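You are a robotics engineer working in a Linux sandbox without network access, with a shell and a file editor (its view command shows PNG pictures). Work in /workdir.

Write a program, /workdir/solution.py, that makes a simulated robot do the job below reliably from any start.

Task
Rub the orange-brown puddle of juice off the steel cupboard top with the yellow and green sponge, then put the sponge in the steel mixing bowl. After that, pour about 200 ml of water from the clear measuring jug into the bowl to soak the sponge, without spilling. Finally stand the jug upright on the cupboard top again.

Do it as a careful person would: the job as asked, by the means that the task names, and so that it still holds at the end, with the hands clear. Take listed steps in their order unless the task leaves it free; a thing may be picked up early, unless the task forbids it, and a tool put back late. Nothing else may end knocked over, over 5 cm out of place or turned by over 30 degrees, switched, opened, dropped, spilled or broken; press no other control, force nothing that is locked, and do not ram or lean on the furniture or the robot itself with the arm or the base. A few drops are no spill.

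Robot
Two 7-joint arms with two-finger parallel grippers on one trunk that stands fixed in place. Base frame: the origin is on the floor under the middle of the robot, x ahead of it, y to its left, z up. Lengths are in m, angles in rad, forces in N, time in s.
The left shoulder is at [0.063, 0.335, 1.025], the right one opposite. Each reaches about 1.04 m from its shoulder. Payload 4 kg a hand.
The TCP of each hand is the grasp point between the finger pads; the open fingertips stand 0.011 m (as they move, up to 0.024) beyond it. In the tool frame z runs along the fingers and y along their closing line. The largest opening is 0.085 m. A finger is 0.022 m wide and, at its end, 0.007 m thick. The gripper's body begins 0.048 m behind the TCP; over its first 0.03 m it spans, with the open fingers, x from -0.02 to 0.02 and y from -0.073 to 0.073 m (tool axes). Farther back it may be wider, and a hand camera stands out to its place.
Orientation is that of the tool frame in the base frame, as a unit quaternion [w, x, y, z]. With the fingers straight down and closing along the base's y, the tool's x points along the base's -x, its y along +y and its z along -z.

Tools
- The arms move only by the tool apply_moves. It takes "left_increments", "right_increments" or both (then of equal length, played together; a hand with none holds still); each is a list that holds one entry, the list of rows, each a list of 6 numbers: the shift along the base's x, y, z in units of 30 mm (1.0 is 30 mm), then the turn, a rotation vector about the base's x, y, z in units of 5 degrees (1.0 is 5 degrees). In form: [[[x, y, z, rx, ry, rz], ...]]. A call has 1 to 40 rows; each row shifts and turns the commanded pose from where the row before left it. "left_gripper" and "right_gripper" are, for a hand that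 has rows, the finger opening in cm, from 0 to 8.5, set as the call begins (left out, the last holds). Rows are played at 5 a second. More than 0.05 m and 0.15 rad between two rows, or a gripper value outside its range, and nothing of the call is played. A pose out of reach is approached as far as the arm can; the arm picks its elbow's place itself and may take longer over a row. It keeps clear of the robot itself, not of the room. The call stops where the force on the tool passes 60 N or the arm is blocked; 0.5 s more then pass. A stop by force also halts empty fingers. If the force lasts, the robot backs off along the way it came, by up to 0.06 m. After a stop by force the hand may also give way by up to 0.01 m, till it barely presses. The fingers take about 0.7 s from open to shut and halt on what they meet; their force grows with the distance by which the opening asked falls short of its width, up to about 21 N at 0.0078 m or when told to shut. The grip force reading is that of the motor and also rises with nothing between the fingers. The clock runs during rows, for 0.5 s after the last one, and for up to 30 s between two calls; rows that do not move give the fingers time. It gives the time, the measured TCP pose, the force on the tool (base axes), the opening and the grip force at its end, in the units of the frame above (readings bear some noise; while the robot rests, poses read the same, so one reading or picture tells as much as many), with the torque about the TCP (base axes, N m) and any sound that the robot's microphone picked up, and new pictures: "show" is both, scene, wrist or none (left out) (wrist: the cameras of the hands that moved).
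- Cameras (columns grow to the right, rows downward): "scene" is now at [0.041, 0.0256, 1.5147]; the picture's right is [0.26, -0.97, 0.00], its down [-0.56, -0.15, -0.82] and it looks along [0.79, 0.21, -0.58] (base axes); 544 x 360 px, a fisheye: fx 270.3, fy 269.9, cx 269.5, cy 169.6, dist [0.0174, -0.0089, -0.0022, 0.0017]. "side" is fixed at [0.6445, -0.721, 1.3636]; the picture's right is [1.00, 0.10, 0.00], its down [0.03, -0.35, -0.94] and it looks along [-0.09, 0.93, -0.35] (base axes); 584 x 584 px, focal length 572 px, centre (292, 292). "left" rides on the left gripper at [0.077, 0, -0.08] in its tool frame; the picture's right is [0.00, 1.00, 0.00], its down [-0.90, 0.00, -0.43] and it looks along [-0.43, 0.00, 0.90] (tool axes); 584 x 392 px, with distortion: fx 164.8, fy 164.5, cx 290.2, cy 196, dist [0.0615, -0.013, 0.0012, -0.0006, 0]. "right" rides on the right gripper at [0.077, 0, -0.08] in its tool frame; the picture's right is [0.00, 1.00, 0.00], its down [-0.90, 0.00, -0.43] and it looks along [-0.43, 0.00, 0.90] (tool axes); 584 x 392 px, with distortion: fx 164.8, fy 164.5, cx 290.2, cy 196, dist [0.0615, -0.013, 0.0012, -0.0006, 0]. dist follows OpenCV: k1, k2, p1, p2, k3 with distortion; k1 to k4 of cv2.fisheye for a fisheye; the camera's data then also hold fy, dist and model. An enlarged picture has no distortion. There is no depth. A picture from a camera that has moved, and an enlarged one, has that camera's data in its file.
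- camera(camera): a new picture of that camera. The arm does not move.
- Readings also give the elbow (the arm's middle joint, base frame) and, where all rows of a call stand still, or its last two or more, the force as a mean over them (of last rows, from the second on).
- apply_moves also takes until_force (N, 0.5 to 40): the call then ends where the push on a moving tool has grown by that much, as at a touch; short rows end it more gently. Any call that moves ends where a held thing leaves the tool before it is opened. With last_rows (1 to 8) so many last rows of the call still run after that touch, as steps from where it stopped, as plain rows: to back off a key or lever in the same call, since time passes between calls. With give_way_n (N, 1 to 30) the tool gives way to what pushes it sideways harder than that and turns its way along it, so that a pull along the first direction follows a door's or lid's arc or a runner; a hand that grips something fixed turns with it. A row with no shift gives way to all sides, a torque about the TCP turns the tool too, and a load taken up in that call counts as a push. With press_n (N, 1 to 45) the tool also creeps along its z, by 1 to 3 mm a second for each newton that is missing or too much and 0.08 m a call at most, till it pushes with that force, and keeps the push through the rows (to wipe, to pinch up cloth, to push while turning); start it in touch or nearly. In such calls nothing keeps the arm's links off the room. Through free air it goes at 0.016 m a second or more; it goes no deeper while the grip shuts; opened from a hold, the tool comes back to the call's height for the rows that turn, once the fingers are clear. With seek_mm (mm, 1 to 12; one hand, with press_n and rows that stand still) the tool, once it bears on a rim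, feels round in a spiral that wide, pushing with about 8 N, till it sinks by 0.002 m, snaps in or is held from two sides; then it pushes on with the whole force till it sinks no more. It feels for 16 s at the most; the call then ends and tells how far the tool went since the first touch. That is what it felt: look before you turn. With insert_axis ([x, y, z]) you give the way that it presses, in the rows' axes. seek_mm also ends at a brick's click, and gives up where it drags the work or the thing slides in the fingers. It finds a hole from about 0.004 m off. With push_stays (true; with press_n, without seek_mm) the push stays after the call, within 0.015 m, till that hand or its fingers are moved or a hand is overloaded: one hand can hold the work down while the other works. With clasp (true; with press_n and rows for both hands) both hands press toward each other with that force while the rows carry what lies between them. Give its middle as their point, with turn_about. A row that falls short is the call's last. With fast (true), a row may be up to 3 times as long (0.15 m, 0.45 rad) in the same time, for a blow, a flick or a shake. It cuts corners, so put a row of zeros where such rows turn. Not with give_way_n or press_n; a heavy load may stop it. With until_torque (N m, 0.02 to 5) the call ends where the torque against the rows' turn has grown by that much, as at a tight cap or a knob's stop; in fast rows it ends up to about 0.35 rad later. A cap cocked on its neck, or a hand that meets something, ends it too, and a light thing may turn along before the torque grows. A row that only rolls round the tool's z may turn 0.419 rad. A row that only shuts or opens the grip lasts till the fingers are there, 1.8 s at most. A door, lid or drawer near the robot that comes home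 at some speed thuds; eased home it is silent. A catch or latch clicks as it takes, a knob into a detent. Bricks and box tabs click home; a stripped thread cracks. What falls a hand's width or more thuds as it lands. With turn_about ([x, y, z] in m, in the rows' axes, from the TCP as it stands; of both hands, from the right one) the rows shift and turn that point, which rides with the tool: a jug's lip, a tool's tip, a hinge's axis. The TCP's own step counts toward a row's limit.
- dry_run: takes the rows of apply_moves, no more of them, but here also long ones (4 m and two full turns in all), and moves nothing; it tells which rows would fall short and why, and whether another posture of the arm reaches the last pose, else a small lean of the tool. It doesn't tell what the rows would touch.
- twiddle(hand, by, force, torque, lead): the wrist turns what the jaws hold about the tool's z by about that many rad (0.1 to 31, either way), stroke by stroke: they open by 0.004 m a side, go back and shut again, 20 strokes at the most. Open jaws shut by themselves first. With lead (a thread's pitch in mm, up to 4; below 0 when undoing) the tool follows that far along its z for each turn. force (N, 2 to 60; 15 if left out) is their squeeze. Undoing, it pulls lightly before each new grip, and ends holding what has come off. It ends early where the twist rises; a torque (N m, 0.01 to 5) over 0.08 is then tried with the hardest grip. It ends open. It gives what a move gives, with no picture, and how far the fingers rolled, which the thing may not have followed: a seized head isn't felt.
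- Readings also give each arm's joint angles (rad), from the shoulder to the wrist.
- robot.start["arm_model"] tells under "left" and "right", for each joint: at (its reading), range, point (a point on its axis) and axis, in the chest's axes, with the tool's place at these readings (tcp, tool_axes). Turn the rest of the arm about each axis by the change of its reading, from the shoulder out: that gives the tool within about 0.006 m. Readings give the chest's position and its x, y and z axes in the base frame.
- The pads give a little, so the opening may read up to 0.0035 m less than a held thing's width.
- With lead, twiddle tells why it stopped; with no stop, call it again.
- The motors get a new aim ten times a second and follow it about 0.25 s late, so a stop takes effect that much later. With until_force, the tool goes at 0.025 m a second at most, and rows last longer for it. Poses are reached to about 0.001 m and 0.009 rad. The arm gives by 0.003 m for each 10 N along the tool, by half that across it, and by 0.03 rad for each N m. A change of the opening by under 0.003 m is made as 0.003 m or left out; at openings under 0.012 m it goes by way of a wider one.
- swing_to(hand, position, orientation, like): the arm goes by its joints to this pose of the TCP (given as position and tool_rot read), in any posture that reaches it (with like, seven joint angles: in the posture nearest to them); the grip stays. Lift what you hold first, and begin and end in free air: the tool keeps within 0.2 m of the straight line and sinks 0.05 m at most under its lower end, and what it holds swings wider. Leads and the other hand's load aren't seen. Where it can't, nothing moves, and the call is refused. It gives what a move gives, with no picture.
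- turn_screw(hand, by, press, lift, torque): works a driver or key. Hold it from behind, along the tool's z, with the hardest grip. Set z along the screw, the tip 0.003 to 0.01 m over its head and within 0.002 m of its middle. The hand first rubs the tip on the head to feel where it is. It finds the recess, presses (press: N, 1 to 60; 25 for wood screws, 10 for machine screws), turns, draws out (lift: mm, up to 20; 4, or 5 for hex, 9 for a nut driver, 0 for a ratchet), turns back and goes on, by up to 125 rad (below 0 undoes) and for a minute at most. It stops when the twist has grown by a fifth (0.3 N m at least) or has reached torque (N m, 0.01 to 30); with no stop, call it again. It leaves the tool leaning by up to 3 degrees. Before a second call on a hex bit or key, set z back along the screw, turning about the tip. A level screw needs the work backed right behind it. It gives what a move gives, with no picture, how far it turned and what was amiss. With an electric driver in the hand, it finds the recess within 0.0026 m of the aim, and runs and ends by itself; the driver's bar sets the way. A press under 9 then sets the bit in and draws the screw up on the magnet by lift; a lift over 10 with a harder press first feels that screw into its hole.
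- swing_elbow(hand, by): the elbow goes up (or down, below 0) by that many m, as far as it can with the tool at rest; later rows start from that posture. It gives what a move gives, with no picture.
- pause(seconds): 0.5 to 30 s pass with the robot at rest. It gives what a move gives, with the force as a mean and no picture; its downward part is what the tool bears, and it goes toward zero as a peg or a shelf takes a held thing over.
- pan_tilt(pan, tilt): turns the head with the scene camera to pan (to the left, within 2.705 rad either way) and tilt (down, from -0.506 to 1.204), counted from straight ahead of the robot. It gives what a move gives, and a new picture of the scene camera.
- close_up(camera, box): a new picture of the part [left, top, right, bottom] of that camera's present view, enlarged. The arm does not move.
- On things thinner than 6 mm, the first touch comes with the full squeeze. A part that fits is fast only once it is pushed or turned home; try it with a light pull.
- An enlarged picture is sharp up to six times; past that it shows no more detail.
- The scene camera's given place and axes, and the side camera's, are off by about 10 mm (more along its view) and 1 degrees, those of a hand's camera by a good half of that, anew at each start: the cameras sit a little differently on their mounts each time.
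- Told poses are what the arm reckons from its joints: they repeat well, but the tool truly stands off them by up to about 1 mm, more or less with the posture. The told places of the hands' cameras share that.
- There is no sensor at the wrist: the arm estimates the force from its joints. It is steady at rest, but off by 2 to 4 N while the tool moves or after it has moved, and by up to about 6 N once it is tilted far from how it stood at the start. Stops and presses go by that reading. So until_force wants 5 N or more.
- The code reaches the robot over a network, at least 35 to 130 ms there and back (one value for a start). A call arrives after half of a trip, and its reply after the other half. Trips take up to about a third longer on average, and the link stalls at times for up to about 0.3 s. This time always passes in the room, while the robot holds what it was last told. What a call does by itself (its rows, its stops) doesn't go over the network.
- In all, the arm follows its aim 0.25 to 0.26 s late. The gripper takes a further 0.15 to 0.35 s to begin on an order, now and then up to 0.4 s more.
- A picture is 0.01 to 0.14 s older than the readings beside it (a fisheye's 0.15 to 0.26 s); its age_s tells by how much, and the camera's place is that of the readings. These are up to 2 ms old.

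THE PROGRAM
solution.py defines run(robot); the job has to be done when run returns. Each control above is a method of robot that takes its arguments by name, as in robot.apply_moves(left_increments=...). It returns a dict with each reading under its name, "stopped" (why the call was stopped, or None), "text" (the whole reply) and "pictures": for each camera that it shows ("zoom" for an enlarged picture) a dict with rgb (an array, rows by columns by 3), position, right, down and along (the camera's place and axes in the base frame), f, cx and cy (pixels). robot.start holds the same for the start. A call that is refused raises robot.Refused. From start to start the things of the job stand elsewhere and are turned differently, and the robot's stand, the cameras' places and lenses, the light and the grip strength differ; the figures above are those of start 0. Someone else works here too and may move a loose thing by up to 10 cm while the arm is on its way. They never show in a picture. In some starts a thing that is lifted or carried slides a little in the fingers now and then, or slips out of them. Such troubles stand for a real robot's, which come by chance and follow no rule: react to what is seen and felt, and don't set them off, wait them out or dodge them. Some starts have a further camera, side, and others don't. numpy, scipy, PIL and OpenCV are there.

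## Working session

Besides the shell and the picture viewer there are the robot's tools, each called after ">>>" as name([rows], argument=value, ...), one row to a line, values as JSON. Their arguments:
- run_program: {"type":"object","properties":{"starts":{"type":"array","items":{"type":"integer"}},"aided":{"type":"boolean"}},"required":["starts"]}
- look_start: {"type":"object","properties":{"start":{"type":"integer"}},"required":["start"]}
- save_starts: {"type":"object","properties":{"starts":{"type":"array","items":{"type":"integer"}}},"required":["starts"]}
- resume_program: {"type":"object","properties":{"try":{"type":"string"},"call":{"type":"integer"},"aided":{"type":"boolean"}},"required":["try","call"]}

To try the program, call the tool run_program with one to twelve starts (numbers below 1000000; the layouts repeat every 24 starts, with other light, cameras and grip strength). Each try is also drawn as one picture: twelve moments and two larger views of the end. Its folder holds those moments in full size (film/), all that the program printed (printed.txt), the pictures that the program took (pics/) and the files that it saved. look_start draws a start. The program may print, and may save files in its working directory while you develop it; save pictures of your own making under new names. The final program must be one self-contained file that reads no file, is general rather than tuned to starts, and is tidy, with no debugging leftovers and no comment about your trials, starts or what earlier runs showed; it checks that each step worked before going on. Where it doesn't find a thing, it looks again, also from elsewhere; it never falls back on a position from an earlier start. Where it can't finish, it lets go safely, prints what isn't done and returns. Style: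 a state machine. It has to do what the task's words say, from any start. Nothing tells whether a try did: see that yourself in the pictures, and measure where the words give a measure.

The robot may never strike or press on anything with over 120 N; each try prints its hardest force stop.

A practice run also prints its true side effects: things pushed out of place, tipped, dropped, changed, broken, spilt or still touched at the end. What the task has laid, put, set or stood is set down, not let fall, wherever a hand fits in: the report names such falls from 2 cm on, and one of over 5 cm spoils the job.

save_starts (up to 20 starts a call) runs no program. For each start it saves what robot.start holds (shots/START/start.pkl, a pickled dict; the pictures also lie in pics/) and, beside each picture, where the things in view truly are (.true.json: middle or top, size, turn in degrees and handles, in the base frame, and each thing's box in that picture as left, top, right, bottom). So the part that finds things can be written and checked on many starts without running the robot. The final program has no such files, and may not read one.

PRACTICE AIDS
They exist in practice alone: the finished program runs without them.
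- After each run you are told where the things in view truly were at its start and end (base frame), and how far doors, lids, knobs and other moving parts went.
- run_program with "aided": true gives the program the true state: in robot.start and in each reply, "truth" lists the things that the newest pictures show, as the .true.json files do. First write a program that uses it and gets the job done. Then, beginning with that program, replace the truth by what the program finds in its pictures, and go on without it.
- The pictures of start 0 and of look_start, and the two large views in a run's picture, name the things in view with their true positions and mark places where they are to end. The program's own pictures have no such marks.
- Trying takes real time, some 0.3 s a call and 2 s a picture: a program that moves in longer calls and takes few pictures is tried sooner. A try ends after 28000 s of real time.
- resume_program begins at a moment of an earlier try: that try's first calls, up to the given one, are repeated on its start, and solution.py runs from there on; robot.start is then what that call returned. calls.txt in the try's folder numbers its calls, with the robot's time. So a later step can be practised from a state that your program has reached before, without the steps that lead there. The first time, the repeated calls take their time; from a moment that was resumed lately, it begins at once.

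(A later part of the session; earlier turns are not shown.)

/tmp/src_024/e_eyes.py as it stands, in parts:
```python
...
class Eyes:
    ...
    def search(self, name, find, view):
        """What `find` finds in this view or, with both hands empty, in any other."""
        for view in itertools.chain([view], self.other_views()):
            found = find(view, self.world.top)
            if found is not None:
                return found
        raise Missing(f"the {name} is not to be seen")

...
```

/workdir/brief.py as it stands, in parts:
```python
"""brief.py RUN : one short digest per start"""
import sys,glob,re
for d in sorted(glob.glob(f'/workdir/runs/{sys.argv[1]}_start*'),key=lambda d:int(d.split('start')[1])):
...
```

View /workdir/runs/024_start18/film.png

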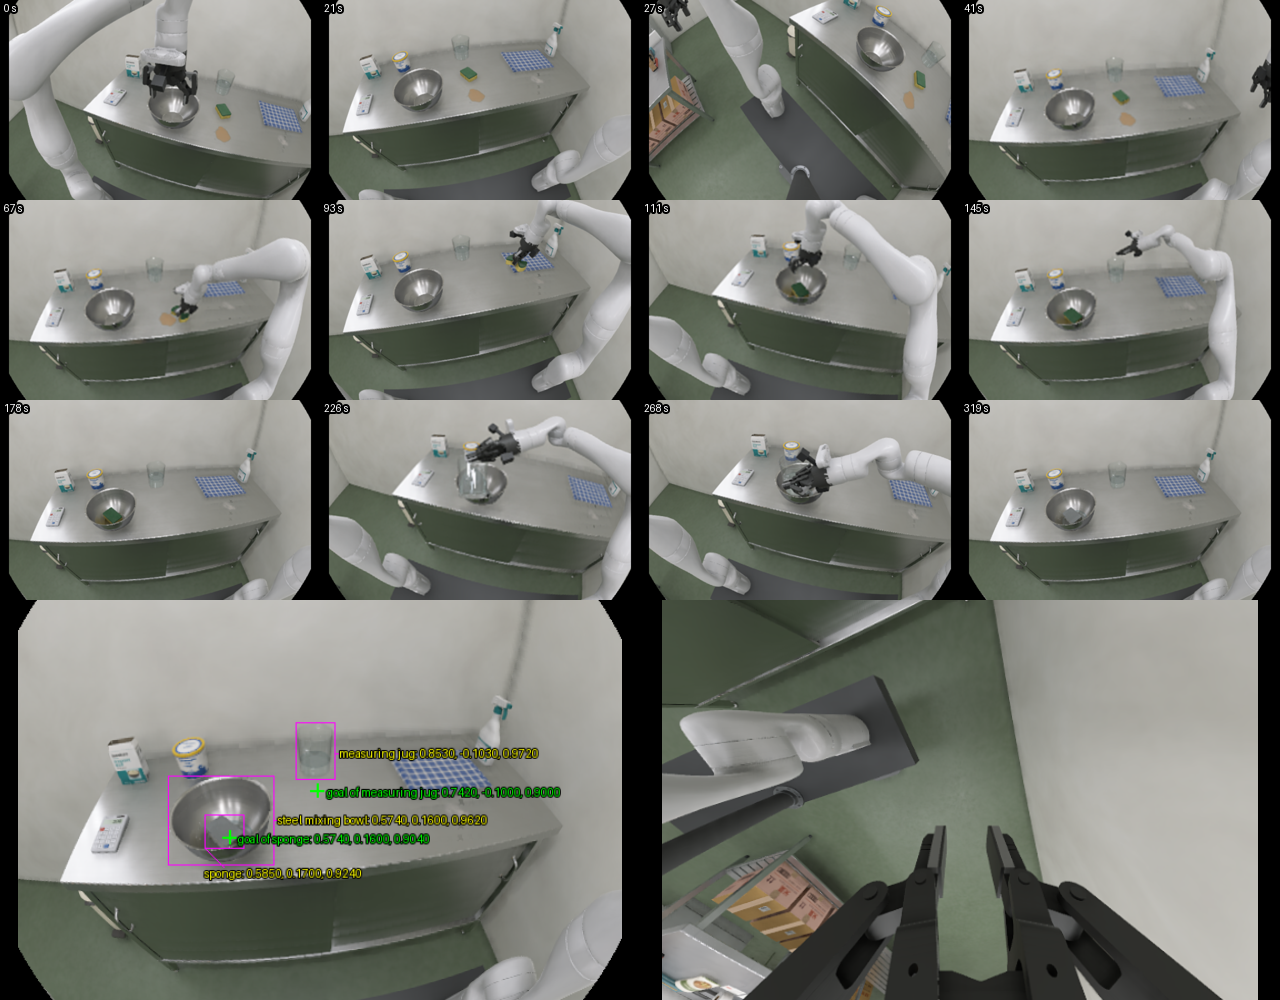

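```bash
cd /workdir && cat >> brief.py <<'E'
    state=None; hot=set()
    for l in L:
        if l.startswith('=='):
            state=l.split()[1]
            if state in('wipe','stow_sponge','lay_sponge'): hot.add('sponge')
            if state in('turn_jug','carry_jug','stand_jug'): hot.add('measuring jug')
        m=re.match(r' +truth: (.*?) (\[.*)',l)
        if m and m[1] not in hot: print('     MOVED',state,m[1],m[2][:80])
        if re.match('jug (left|right|scene)',l) and state in('survey','grip_jug'): hot.discard('measuring jug')
        if l.startswith('sponge ') : hot.discard('sponge')
    S=[np.array(re.search(r'\[(.*?)\]',l)[1].split(),float) for l in L if l.startswith('inhand sponge')]
    if S: print('     sponge in hand',*[str(s.round().astype(int)) for i,s in enumerate(S) if i==0 or np.linalg.norm(s-S[i-1])>2.5])
E
sed -i 's/^import sys,glob,re/import sys,glob,re,numpy as np/' brief.py; python brief.py 024 | grep -E 'MOVED|in hand|start' | cut -c1-110 | sed 's/ S fs.*//' ; python brief.py 023 | grep MOVED; awk '/== carry_jug/{f=1} f' runs/024_start6/log.txt | grep -E '^bowl'; grep -h '^bowl' runs/024_*/log.txt | python -c "
import sys,re,numpy as np
R=[]
for l in sys.stdin:
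    m=re.match(r'bowl (\w+) .*fit (\S+) seen (\S+) err \[(.*)\]',l); R.append((m[1],float(m[2]),float(m[3]),np.hypot(*map(float,m[4].split()))))
print('false:',sorted([(r[0][0],r[1],r[2],round(r[1]*r[2],2),int(r[3])) for r in R if r[3]>12],key=lambda r:-r[3])[:10])
print('weak true:',sorted([(r[0][0],r[1],r[2],round(r[1]*r[2],2),int(r[3])) for r in R if r[3]<=12],key=lambda r:r[3])[:12], len(R))"
```

```text
024_start0
     MOVED grip_sponge sponge [0.736, -0.164, 0.917] -> [0.735, -0.163, 0.943] yaw None
     MOVED grip_jug measuring jug [0.87, 0.177, 0.972] -> [0.807, 0.141, 1.13] yaw -47.0
     MOVED grip_jug measuring jug [0.797, 0.04, 0.972] -> [0.795, 0.038, 1.135] yaw -45.0
     sponge in hand [-4  0 18]
024_start6
     MOVED grip_sponge sponge [0.488, -0.22, 0.917] -> [0.487, -0.219, 0.942] yaw None
     MOVED grip_jug measuring jug [0.772, -0.152, 0.972] -> [0.714, -0.111, 1.134] yaw -96.0
     MOVED grip_jug measuring jug [0.719, -0.106, 0.972] -> [0.716, -0.107, 1.132] yaw -92.0
     MOVED grip_jug measuring jug [0.721, -0.102, 0.972] -> [0.722, -0.103, 1.137] yaw -92.0
     sponge in hand [ 0  0 18]
024_start8
     MOVED grip_sponge sponge [0.784, -0.2, 0.917] -> [0.783, -0.202, 0.942] yaw None
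     MOVED grip_sponge sponge [0.565, -0.043, 0.917] -> [0.564, -0.04, 0.942] yaw None
     MOVED grip_jug measuring jug [0.837, 0.002, 0.973] -> [0.837, 0.0, 1.137] yaw 112.0
     MOVED grip_jug measuring jug [0.842, 0.0, 0.972] -> [0.842, 0.0, 1.134] yaw 108.0
     sponge in hand [-2 -1 18]
024_start10
     MOVED grip_sponge sponge [0.548, -0.253, 0.917] -> [0.548, -0.252, 0.941] yaw None
     MOVED grip_jug measuring jug [0.687, -0.133, 0.972] -> [0.688, -0.135, 1.136] yaw -110.0
     MOVED grip_jug measuring jug [0.686, -0.128, 0.973] -> [0.683, -0.13, 1.136] yaw -102.0
     sponge in hand [-6  0 17]
024_start11
     MOVED grip_sponge sponge [0.528, -0.413, 0.917] -> [0.527, -0.414, 0.942] yaw None
     MOVED grip_sponge sponge [0.55, 0.003, 0.916] -> [0.548, 0.003, 0.941] yaw None
     MOVED grip_jug measuring jug [0.866, -0.237, 0.973] -> [0.864, -0.233, 1.136] yaw -134.0
     MOVED grip_jug measuring jug [0.867, -0.232, 0.973] -> [0.867, -0.231, 1.136] yaw -133.0
     sponge in hand [ 0  0 17]
024_start12
     MOVED grip_sponge sponge [0.564, -0.303, 0.917] -> [0.563, -0.302, 0.941] yaw None
     MOVED grip_jug measuring jug [0.927, -0.089, 0.972] -> [0.856, -0.104, 1.137] yaw -60.0
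     MOVED grip_jug measuring jug [0.856, -0.104, 0.973] -> [0.855, -0.104, 1.137] yaw -60.0
     sponge in hand [-5  0 19]
024_start13
     MOVED grip_sponge sponge [0.668, -0.195, 0.917] -> [0.666, -0.196, 0.941] yaw None
     MOVED grip_jug measuring jug [0.863, -0.266, 0.972] -> [0.863, -0.267, 1.135] yaw -133.0
     MOVED grip_jug measuring jug [0.868, -0.267, 0.972] -> [0.867, -0.268, 1.137] yaw -131.0
     sponge in hand [-5 -1 19]
024_start14
     MOVED grip_sponge sponge [0.807, -0.232, 0.917] -> [0.807, -0.233, 0.941] yaw None
     MOVED grip_sponge sponge [0.515, -0.031, 0.917] -> [0.513, -0.029, 0.942] yaw None
     MOVED grip_jug measuring jug [0.963, -0.034, 0.972] -> [0.892, -0.051, 1.136] yaw -99.0
     MOVED grip_jug measuring jug [0.9, -0.053, 0.973] -> [0.86, -0.062, 1.138] yaw -92.0
     sponge in hand [-3  0 18]
024_start15
     MOVED grip_sponge sponge [0.528, -0.302, 0.917] -> [0.524, -0.303, 0.942] yaw None
     MOVED grip_sponge sponge [0.532, -0.107, 0.917] -> [0.531, -0.103, 0.943] yaw None
     MOVED grip_jug measuring jug [0.897, -0.09, 0.973] -> [0.894, -0.092, 1.139] yaw 118.0
     MOVED grip_jug measuring jug [0.895, -0.094, 0.973] -> [0.89, -0.097, 1.137] yaw 116.0
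     sponge in hand [ 0  0 18]
024_start16
     MOVED grip_sponge sponge [0.467, -0.593, 0.917] -> [0.466, -0.592, 0.943] yaw None
     MOVED grip_jug measuring jug [0.556, -0.709, 0.972] -> [0.555, -0.707, 1.135] yaw 112.0
     MOVED grip_jug measuring jug [0.586, -0.694, 0.972] -> [0.585, -0.693, 1.136] yaw 119.0
     sponge in hand [ 1  1 17]
024_start17
     MOVED grip_sponge sponge [0.786, -0.316, 0.917] -> [0.785, -0.316, 0.943] yaw None
     MOVED grip_sponge sponge [0.552, 0.002, 0.917] -> [0.55, 0.004, 0.94] yaw None
     MOVED grip_jug measuring jug [0.719, -0.13, 0.972] -> [0.717, -0.134, 1.137] yaw -46.0
     MOVED grip_jug measuring jug [0.714, -0.132, 0.973] -> [0.715, -0.133, 1.136] yaw -47.0
     sponge in hand [-3  0 18] [ 0  0 19]
024_start18
     MOVED grip_sponge sponge [0.717, -0.11, 0.917] -> [0.715, -0.112, 0.942] yaw None
     MOVED grip_jug measuring jug [0.862, -0.091, 0.973] -> [0.861, -0.091, 1.134] yaw 156.0
     MOVED grip_jug measuring jug [0.849, -0.099, 0.972] -> [0.847, -0.102, 1.135] yaw 156.0
     sponge in hand [-3  0 17]
     MOVED fetch_sponge sponge [0.735, -0.163, 0.917] -> [0.735, -0.164, 0.94] yaw None
     MOVED fetch_jug measuring jug [0.869, 0.178, 0.972] -> [0.806, 0.141, 1.0] yaw -47.0
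     MOVED rest_jug measuring jug [0.806, 0.141, 1.0] -> [0.798, 0.062, 0.991] yaw -47.0
     MOVED fetch_jug measuring jug [0.806, 0.073, 0.972] -> [0.802, 0.066, 0.999] yaw -51.0
     MOVED fetch_sponge sponge [0.703, -0.267, 0.916] -> [0.7, -0.268, 0.942] yaw None
     MOVED fetch_sponge sponge [0.506, -0.086, 0.917] -> [0.504, -0.086, 0.941] yaw None
     MOVED fetch_jug measuring jug [0.876, 0.114, 0.972] -> [0.816, 0.079, 0.999] yaw 156.0
     MOVED rest_jug measuring jug [0.816, 0.079, 0.999] -> [0.773, 0.058, 1.002] yaw 175.0
     MOVED fetch_sponge sponge [0.529, -0.477, 0.916] -> [0.528, -0.478, 0.941] yaw None
     MOVED fetch_jug measuring jug [0.968, -0.143, 0.972] -> [0.898, -0.153, 1.001] yaw -79.0
     MOVED fetch_sponge sponge [0.556, -0.476, 0.917] -> [0.555, -0.476, 0.944] yaw None
     MOVED fetch_jug measuring jug [0.838, -0.149, 0.973] -> [0.773, -0.118, 1.005] yaw 58.0
     MOVED fetch_sponge sponge [0.7, -0.339, 0.917] -> [0.699, -0.337, 0.943] yaw None
     MOVED fetch_sponge sponge [0.607, 0.038, 0.917] -> [0.606, 0.038, 0.941] yaw None
     MOVED fetch_jug measuring jug [0.795, -0.11, 0.973] -> [0.793, -0.112, 1.001] yaw 153.0
     MOVED fetch_sponge sponge [0.789, -0.238, 0.917] -> [0.788, -0.238, 0.939] yaw None
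     MOVED fetch_sponge sponge [0.511, -0.088, 0.917] -> [0.51, -0.087, 0.942] yaw None
     MOVED fetch_jug measuring jug [0.855, 0.029, 0.973] -> [0.855, 0.032, 0.999] yaw 110.0
     MOVED fetch_sponge sponge [0.489, -0.219, 0.916] -> [0.487, -0.217, 0.943] yaw None
     MOVED fetch_jug measuring jug [0.771, -0.152, 0.972] -> [0.712, -0.112, 0.999] yaw -95.0
     MOVED fetch_sponge sponge [0.612, -0.318, 0.917] -> [0.61, -0.319, 0.941] yaw None
     MOVED fetch_jug measuring jug [0.88, -0.204, 0.972] -> [0.879, -0.203, 1.002] yaw 154.0
     MOVED rest_jug measuring jug [0.879, -0.203, 1.002] -> [0.774, -0.185, 1.002] yaw 173.0
     MOVED fetch_sponge sponge [0.784, -0.2, 0.917] -> [0.783, -0.201, 0.941] yaw None
     MOVED fetch_sponge sponge [0.564, -0.04, 0.917] -> [0.563, -0.038, 0.941] yaw None
     MOVED fetch_jug measuring jug [0.838, 0.001, 0.973] -> [0.834, 0.001, 0.998] yaw 112.0
     MOVED fetch_sponge sponge [0.549, -0.253, 0.917] -> [0.548, -0.251, 0.94] yaw None
     MOVED fetch_jug measuring jug [0.688, -0.134, 0.973] -> [0.685, -0.133, 1.005] yaw -106.0
     MOVED rest_jug measuring jug [0.685, -0.133, 1.005] -> [0.706, -0.164, 1.002] yaw 174.0
     MOVED fetch_sponge sponge [0.527, -0.414, 0.917] -> [0.527, -0.415, 0.943] yaw None
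     MOVED fetch_sponge sponge [0.552, 0.0, 0.916] -> [0.55, 0.001, 0.941] yaw None
     MOVED fetch_jug measuring jug [0.867, -0.237, 0.972] -> [0.864, -0.235, 1.001] yaw -134.0
     MOVED rest_jug measuring jug [0.864, -0.235, 1.001] -> [0.788, -0.318, 1.037] yaw -52.0
     MOVED rest_jug measuring jug [0.788, -0.318, 1.037] -> [0.788, -0.317, 1.003] yaw -52.0
bowl scene [0.584 0.308 0.9  ] fit 0.73 seen 0.19 err [-64.5  -0.6]
bowl left [0.695 0.427 0.9  ] fit 0.31 seen 1.00 err [ 46.1 117.7]
bowl scene [0.653 0.311 0.9  ] fit 0.70 seen 1.00 err [4.3 1.7]
bowl scene [0.604 0.304 0.9  ] fit 0.55 seen 0.33 err [-45.2  -4.8]
bowl left [0.649 0.31  0.9  ] fit 0.59 seen 0.61 err [-0.2  1.2]
bowl scene [0.603 0.303 0.9  ] fit 0.64 seen 0.31 err [-46.1  -5.6]
bowl left [0.65  0.311 0.9  ] fit 0.59 seen 0.64 err [0.5 1.7]
false: [('l', 0.31, 1.0, 0.31, 126), ('r', 0.28, 0.88, 0.25, 113), ('s', 0.4, 0.6, 0.24, 29), ('r', 0.24, 0.93, 0.22, 108), ('s', 0.64, 0.31, 0.2, 46), ('s', 0.42, 0.42, 0.18, 43), ('s', 0.55, 0.33, 0.18, 45), ('s', 0.29, 0.51, 0.15, 105), ('s', 0.73, 0.19, 0.14, 64)]
weak true: [('r', 0.49, 0.51, 0.25, 9), ('r', 0.48, 0.54, 0.26, 5), ('l', 0.42, 0.64, 0.27, 4), ('s', 0.55, 0.5, 0.28, 1), ('r', 0.46, 0.6, 0.28, 3), ('r', 0.56, 0.51, 0.29, 2), ('s', 0.62, 0.47, 0.29, 3), ('l', 0.48, 0.62, 0.3, 4), ('r', 0.64, 0.49, 0.31, 2), ('r', 0.48, 0.64, 0.31, 1), ('r', 0.54, 0.6, 0.32, 3), ('r', 0.52, 0.62, 0.32, 5)] 110
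```

```bash
cd /workdir; ls; wc -l src/* solution.py; cat build.py; cat brief.py
```

```text
_all.py
brief.py
build.py
data.py
dev.py
exp
lib.py
mont.py
pics
runs
shots
solution.py
src
start0
summ.py
v
   231 src/a_geometry.py
   223 src/b_vision.py
   142 src/b_vision2.py
   225 src/c_planning.py
   299 src/c_routes.py
   182 src/d_driver.py
    84 src/e_eyes.py
   379 src/f_states.py
  1845 solution.py
  3610 total
"""build.py          -> final solution.py (NOTE lines stripped)
   build.py dev ...  -> with dev hooks and further files"""
import sys,glob,re
src=''.join(open(p).read() for p in sorted(glob.glob('/workdir/src/*.py')))
if sys.argv[1:2]==['dev']:
    src+=''.join(open(p).read() for p in ['/workdir/dev.py']+sys.argv[2:])
else:
    src=re.sub(r'(?m)^ *NOTE\(.*\n','',src)
compile(src,'solution.py','exec')
open('/workdir/solution.py','w').write(src)
print(len(src.splitlines()),'lines')
"""brief.py RUN : one short digest per start"""
import sys,glob,re,numpy as np
for d in sorted(glob.glob(f'/workdir/runs/{sys.argv[1]}_start*'),key=lambda d:int(d.split('start')[1])):
    L=open(d+'/log.txt').read().splitlines(); st=[l.split()[1] for l in L if l.startswith('==') and 'go_on' not in l]
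    short=dict(begin='',look_around='',measure_puddle='',survey='S',fetch_sponge='fs',wipe='W',check_top='c',stow_sponge='st',lay_sponge='lay',fetch_jug='fj',grip_sponge='g',grip_jug='G',fetch_rim='fr',turn_jug='TURN',rest_jug='r',read_jug='rd',carry_jug='cj',pour='P',stand_jug='sj',recover='REC',finish='fin',give_up='GIVEUP',change_grip='CG')
    print(d.split('/')[-1],' '.join(filter(None,[short.get(s,s) for s in st]))[:230])
    g=[l.split()[1] for l in L if l.startswith('gauge')]; w=[re.search(r'\((\d+) ml',l)[1] for l in L if re.match('jug (left|right)',l)]
    pk=[l.split()[2] for l in L if l.startswith('peak')]; wt=[l.split()[-1][:5] for l in L if l.startswith('pour ')]
    print('     gauge',*g[:12],'| tilt',*[f'{a}>{b}' for a,b in zip(wt,pk)],'| left',*[l[5:] for l in L if l.startswith('left ')])
    P=open(d+'/printed.txt').read().splitlines(); seen=[]
    for p in P:
        if p not in seen and not p.startswith('Poured'): seen.append(p)
    for p in seen[:6]: print('     !',p[:150],'x%d'%P.count(p))
    state=None; hot=set()
    for l in L:
        if l.startswith('=='):
            state=l.split()[1]
            if state in('wipe','stow_sponge','lay_sponge'): hot.add('sponge')
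            if state in('turn_jug','carry_jug','stand_jug'): hot.add('measuring jug')
        m=re.match(r' +truth: (.*?) (\[.*)',l)
        if m and m[1] not in hot: print('     MOVED',state,m[1],m[2][:80])
        if re.match('jug (left|right|scene)',l) and state in('survey','grip_jug'): hot.discard('measuring jug')
        if l.startswith('sponge ') : hot.discard('sponge')
    S=[np.array(re.search(r'\[(.*?)\]',l)[1].split(),float) for l in L if l.startswith('inhand sponge')]
    if S: print('     sponge in hand',*[str(s.round().astype(int)) for i,s in enumerate(S) if i==0 or np.linalg.norm(s-S[i-1])>2.5])
```

```bash
cd /workdir; cat src/f_states.py
```

```text
# ------------------------------------------------------------------ the state machine

STEPS = ("wipe the juice up", "put the sponge in the bowl", "pour the water", "stand the jug on the top")
WIPED, STOWED, POURED, STOOD = STEPS
HELD_WIDTH = {"sponge": (0.002, 0.05), "jug": (0.005, 0.018), "rim": (0.001, 0.012)}
FIRM_ON_SPONGE = 0.014              # a narrower grip has only a corner of it
STEADY = dict(step=0.018, spin=0.055)       # the pace with water in the hand
RUB_FORCE = 8.0
POUR_STAGES_ML, POUR_TOLERANCE_ML = (135.0, 195.0, POUR_ML), 14.0
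MOST_VISITS, MOST_WIPES = 20, 4


class Job:
    """What is known and done so far. Each state is a method that returns the next state."""

    def __init__(self, robot):
        self.world = World()
        self.body = Body(robot, self.world)
        self.planner = Planner(self.body.arms, self.world)
        self.eyes = Eyes(self.body, self.planner)
        self.done, self.visits, self.giving_up = set(), collections.Counter(), False
        self.hand, self.opening = HANDS[0], OPEN        # the hand at work, and how wide it lets go
        self.held, self.hold = None, None
        self.view = None            # the head's picture from the last survey
        self.puddle = None          # where the juice was at first
        self.juice = None           # what is still to be wiped
        self.sponge = None
        self.jug_home = None        # where the jug is to be stood
        self.jug_goals = None       # poses to which it may be turned
        self.full = None            # what it held before the first pour
        self.volume = None          # what it held when it was last read
        self.azimuth = None         # the way in which it pours
        self.last_tilt = None       # how far it was tilted in the last pour
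        self.just_poured = False    # whether that was since it was last read

    def enter(self, state):
        """Runs one state and returns the next, or None at the end."""
        NOTE('state', state.__name__, self)
        self.visits[state] += 1
        if self.visits[state] > MOST_VISITS:
            return None if self.giving_up else self.give_up
        try:
            return state()
        except Setback as setback:
            print(f"{state.__name__}: {setback}")
            return self.give_up if isinstance(setback, Missing) and not self.giving_up else self.recover

    # ---- what the states have in common

    def joints(self):
        return self.body.joints(self.hand)

    def pose(self):
        return self.body.pose(self.hand)

    def move(self, *poses, **options):
        self.body.move(self.hand, poses, **options)

    def holds(self, thing):
        least, most = HELD_WIDTH[thing]
        return least < self.body.width(self.hand) < most

    def check_held(self):
        if not self.holds(self.held):
            raise Setback(f"the {self.held} is no longer in the hand")

    def go_for(self, plan, opening):
        """Brings the plan's hand to where it first looks at the thing."""
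        self.hand, self.opening = plan.hand, opening
        self.body.take_up(plan)
        self.body.grip(self.hand, opening)

    def reach_in(self, plan, close_look=True):
        """Puts the fingers around the thing if they are in line with it; else brings them in line for another look."""
        high, near, grasp = plan.poses[:3]
        last_look = near if close_look else high
        if self.pose().is_near(last_look, 0.012, 8 * DEG):
            self.move(near, rest=1, within=0.003)
            self.move(grasp, step=0.005, until_force=12, within=0.004)
            return True
        on_the_way = any(self.pose().is_near(pose, 0.04, 20 * DEG) for pose in (high, near))
        self.move(last_look if on_the_way else high, rest=1)
        return False

    def close_on(self, thing):
        self.body.grip(self.hand, SHUT)
        if not self.holds(thing):
            raise Setback(f"the fingers missed the {thing}")

    def set_down(self, pose):
        """Lowers the load till it touches, about at that pose of the tool, and lets go."""
        self.move(pose.shifted(UP * 0.025), **STEADY)
        self.check_held()
        for _ in range(2):
            if not self.body.feel_down(self.hand, pose.shifted(-UP * 0.006), 6) or self.pose().p[2] < pose.p[2] + 0.005:
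                break
        self.body.grip(self.hand, self.opening)
        self.held = None

    def bowl_was_moved(self):
        thought, self.world.bowl = self.world.bowl, self.eyes.bowl_again(self.hand)
        return level_distance(thought, self.world.bowl) > 0.025

    def withdraw(self):
        """Takes the empty hand out from among the things."""
        here = self.pose()
        if here.p[2] < TOP_Z + 0.19:
            plan = best_plan(self.planner.withdraw(self.hand, self.joints(), self.opening))
            free, high = plan.poses if plan else (here.back(0.07), here.back(0.07).shifted(UP * 0.12))
            self.move(free, step=0.012)
            self.move(high)

    # ---- getting to know the place

    def begin(self):
        for hand in HANDS:
            self.eyes.calibrate_hand(hand, self.body.now["pictures"][hand])
        return self.look_around

    def look_around(self):
        for hand in HANDS:
            self.body.park(hand)
            if self.body.camera_fix[hand] is None:
                self.eyes.calibrate_hand(hand, self.body.picture(hand))
        self.view, self.world.top = self.eyes.top()
        self.world.posts = find_posts(self.view, self.world.top)
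        self.juice = self.eyes.search("juice", find_puddle, self.view)
        return self.measure_puddle

    def measure_puddle(self):
        self.eyes.calibrate_head(self.juice.mean(0))
        self.puddle = self.juice = self.eyes.search("juice", find_puddle, self.body.look_at(self.juice.mean(0)))
        NOTE('puddle', self.puddle.mean(0), len(self.puddle))
        return self.survey

    def survey(self):
        """With both hands empty and out of the way, sees where everything stands."""
        world, view = self.world, self.eyes.head_view()
        world.top = find_top(view) or world.top
        world.posts, world.bare, self.view = find_posts(view, world.top), find_bare(view, world.top), view
        NOTE('top', world.top)
        world.jug = self.eyes.search("jug", self.eyes.find_jug, view).upright
        if POURED in self.done:
            self.done.add(STOOD)
            return self.finish
        world.bowl = self.eyes.search("bowl", find_bowl, view)
        if self.juice is None and STOWED not in self.done and sponge_in_bowl(view, world.top, world.bowl):
            self.done.add(STOWED)
        return self.fetch_jug if STOWED in self.done else self.fetch_sponge

    def go_on(self):
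        """Picks the next state by what the hand holds."""
        if self.held == "jug":
            return self.stand_jug
        if self.held == "sponge":
            if self.giving_up or self.body.width(self.hand) < FIRM_ON_SPONGE:
                return self.lay_sponge
            return self.stow_sponge if self.juice is None else self.wipe
        if self.giving_up:
            return self.finish
        return self.look_around if self.puddle is None else self.survey

    # ---- the sponge

    def fetch_sponge(self):
        sponge = self.eyes.search("sponge", find_sponge, self.view)
        plans = [plan for hand in HANDS for plan in self.planner.fetch_sponge(hand, sponge, self.juice)]
        self.go_for(needed(plans, "reach the sponge"), OPEN)
        return self.grip_sponge

    def grip_sponge(self):
        self.sponge = find_sponge(self.body.look(self.hand), self.world.top)
        if self.sponge is None:
            raise Setback("the sponge is not before the hand")
        plan = needed(self.planner.fetch_sponge(self.hand, self.sponge, self.juice, self.joints()), "take the sponge")
        if not self.reach_in(plan):
            return self.grip_sponge
        self.close_on("sponge")
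        self.held, self.hold = "sponge", plan.hold
        self.move(plan.poses[3], step=0.015, rest=2)
        self.check_held()
        return self.go_on

    def wipe(self):
        plan = best_plan(self.planner.wipe(self.hand, self.joints(), self.hold, self.sponge.size[0], self.juice))
        if plan is None:
            return self.lay_sponge
        self.move(*plan.poses[:2], plan.strokes[0].shifted(UP * 0.005))
        self.check_held()
        self.body.rub(self.hand, plan.strokes, RUB_FORCE)
        self.move(plan.poses[-1], step=0.02, within=0.015)
        return self.check_top

    def check_top(self):
        self.check_held()
        middle = self.puddle.mean(0)
        self.move(*needed(self.planner.uncover(self.hand, self.joints(), self.hold, middle), "uncover the top").poses)
        view = self.body.enlarge(self.body.look_at(middle), middle + circle(0.12, 0, 12))
        left = [patch for patch in find_juice(view, self.world.top, 0.06) if level_distance(patch.mean(0), middle) < 0.1]
        NOTE('left', [len(patch) for patch in left], view.sees(view.project(self.puddle)).mean())
        if sum(map(len, left)) > 8:
            self.juice = np.vstack(left)
        elif view.sees(view.project(self.puddle)).mean() > 0.9:
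            self.done.add(WIPED)
        if WIPED in self.done or self.visits[self.check_top] >= MOST_WIPES:
            self.juice = None
            self.world.bare = np.vstack([self.world.bare, self.puddle[::len(self.puddle) // 6]])
        self.check_held()
        return self.go_on

    def stow_sponge(self):
        plan = best_plan(self.planner.stow(self.hand, self.joints(), self.hold))
        if plan is None or (plan.cost > RELAY_COST and not self.visits[self.lay_sponge]):
            return self.lay_sponge
        self.move(*plan.poses[:2], rest=1)
        self.check_held()
        if self.bowl_was_moved():
            return self.go_on
        plan = needed(self.planner.stow(self.hand, self.joints(), self.hold), "put the sponge in the bowl")
        self.move(plan.poses[1])
        self.set_down(plan.poses[2])
        self.move(plan.poses[4], step=0.025, rest=1)
        if sponge_in_bowl(self.body.look(self.hand), self.world.top, self.world.bowl):
            self.done.add(STOWED)
        return self.go_on

    def lay_sponge(self):
        """Lays the sponge on the top, to be taken anew by the hand that suits best."""
        plan = needed(self.planner.relay(self.hand, self.joints(), self.hold, self.sponge.size), "lay the sponge down")
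        self.move(*plan.poses[:2])
        self.set_down(plan.poses[2])
        self.move(plan.poses[4])
        return self.go_on

    # ---- the jug

    def see_jug(self):
        jug = self.eyes.find_jug(self.body.look(self.hand), self.world.top, self.world.jug)
        if jug is None:
            raise Setback("the jug is not before the hand")
        self.world.jug = jug.upright
        return jug

    def fetch_jug(self):
        plan = best_plan([plan for hand in HANDS for plan in self.planner.take_handle(hand, self.world.jug)])
        if plan is None or (plan.cost > AWKWARD and not self.visits[self.fetch_rim]):
            return self.fetch_rim
        self.go_for(plan, AT_HANDLE)
        return self.grip_jug

    def fetch_rim(self):
        self.jug_goals = self.planner.handy_poses(self.world.jug)
        plans = [plan for hand in HANDS for plan in self.planner.shift_jug(hand, self.world.jug, self.jug_goals)]
        if not plans and self.visits[self.fetch_rim] == 1:
            return self.fetch_jug
        self.go_for(needed(plans, "reach the jug"), AT_RIM)
        return self.turn_jug

    def turn_jug(self):
        """Draws the jug nearer by its rim and turns it, so that its handle can be taken."""
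        jug = self.see_jug().upright
        plan = needed(self.planner.shift_jug(self.hand, jug, self.jug_goals, self.joints()), "take the jug's rim")
        if not self.reach_in(plan, close_look=False):
            return self.turn_jug
        self.close_on("rim")
        self.move(*[pose.shifted(UP * 0.003) for pose in plan.poses[2:-2]], plan.poses[-3], step=0.007, spin=0.05)
        self.body.grip(self.hand, AT_RIM)
        self.world.jug = plan.goal
        self.move(*plan.poses[-2:], step=0.02)
        return self.go_on

    def grip_jug(self):
        """Reads the water in the standing jug and, while more is to be poured, takes it by its handle."""
        jug = self.see_jug()
        if jug.water_fit < CLEAR_FIT:
            raise Setback("the jug's water is not to be seen")
        self.volume, self.just_poured = water_volume(jug.level), False
        if self.last_tilt is None:
            self.full = self.volume
        NOTE('gauge', self.volume, jug.water_fit)
        if self.full - self.volume > POUR_ML - POUR_TOLERANCE_ML:
            self.done.add(POURED)
            self.withdraw()
            return self.go_on
        plan = needed(self.planner.take_handle(self.hand, jug.upright, self.joints()), "take the jug's handle")
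        if not self.reach_in(plan):
            return self.grip_jug
        self.close_on("jug")
        self.held, self.hold = "jug", plan.hold
        self.jug_home = standing((plan.poses[3] * plan.hold.inverse()).p, jug.upright.yaw)
        self.move(*plan.poses[3:5], step=0.01)
        return self.carry_jug

    def carry_jug(self):
        self.check_held()
        plan = needed(self.planner.pour(self.hand, self.joints(), self.hold), "pour with this grip")
        self.azimuth = plan.azimuth
        self.move(*plan.poses[:2], **STEADY)
        self.check_held()
        return self.carry_jug if self.bowl_was_moved() else self.pour

    def pour(self):
        """Tilts the jug till it holds no more than is to stay in it, and rights it again.

        The first pour stays well short. What it leaves tells how the tilt has to be corrected.
        """
        def tilt_to(end, **options):
            begin = (self.pose() * self.hold.inverse()).tilt
            self.move(*[self.planner.pouring(self.hold, self.azimuth, tilt)
                        for tilt in np.linspace(begin, end, int(abs(end - begin) / (3 * DEG)) + 2)], **options)

        late = 0.0 if self.last_tilt is None else max(self.last_tilt - brim_tilt(self.volume), -6 * DEG)
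        wanted = next(ml for ml in POUR_STAGES_ML if ml > self.full - self.volume + 30 or ml == POUR_ML)
        peak = brim_tilt(self.full - wanted) + late
        NOTE('pour', self.full, self.volume, wanted, late / DEG, peak / DEG)
        try:
            tilt_to(brim_tilt(self.volume) + late - 5 * DEG, **STEADY)
            tilt_to(peak - 1.2 * DEG, spin=0.015, rest=5)
            tilt_to(peak, spin=0.008, rest=18)
        finally:
            self.last_tilt, self.just_poured = (self.pose() * self.hold.inverse()).tilt, True
            NOTE('peak', self)
            tilt_to(0.0, **STEADY)
        return self.stand_jug

    def stand_jug(self):
        self.check_held()
        plan = needed(self.planner.stand_jug(self.hand, self.joints(), self.hold, self.jug_home), "stand the jug down")
        self.move(*plan.poses[:2], **STEADY)
        self.set_down(plan.poses[2])
        self.world.jug = plan.goal
        self.move(plan.poses[3], step=0.012, rest=1)
        if self.just_poured:
            return self.grip_jug
        self.withdraw()
        return self.go_on

    # ---- setbacks and the end

    def recover(self):
        """Keeps what is still held; else frees the hand. From now on other routes get their chance."""
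        self.planner.whim += 0.3
        if not (self.held and self.holds(self.held)):
            self.held = None
            self.body.grip(self.hand, self.opening)
            self.withdraw()
        self.body.raise_elbow(self.hand)
        return self.go_on

    def give_up(self):
        self.giving_up = True
        self.visits.clear()
        return self.recover

    def finish(self):
        for hand in HANDS:
            self.body.park(hand)
        return None


def needed(plans, purpose):
    """The best of the plans; there has to be one."""
    if not plans:
        raise Setback(f"no way to {purpose}")
    return best_plan(plans)


def run(robot):
    job = Job(robot)
    state = job.begin
    while state is not None:
        state = job.enter(state)
    if POURED in job.done:
        print(f"Poured about {job.full - job.volume:.0f} ml.")
    for step in STEPS:
        if step not in job.done:
            print("Not done:", step)
```

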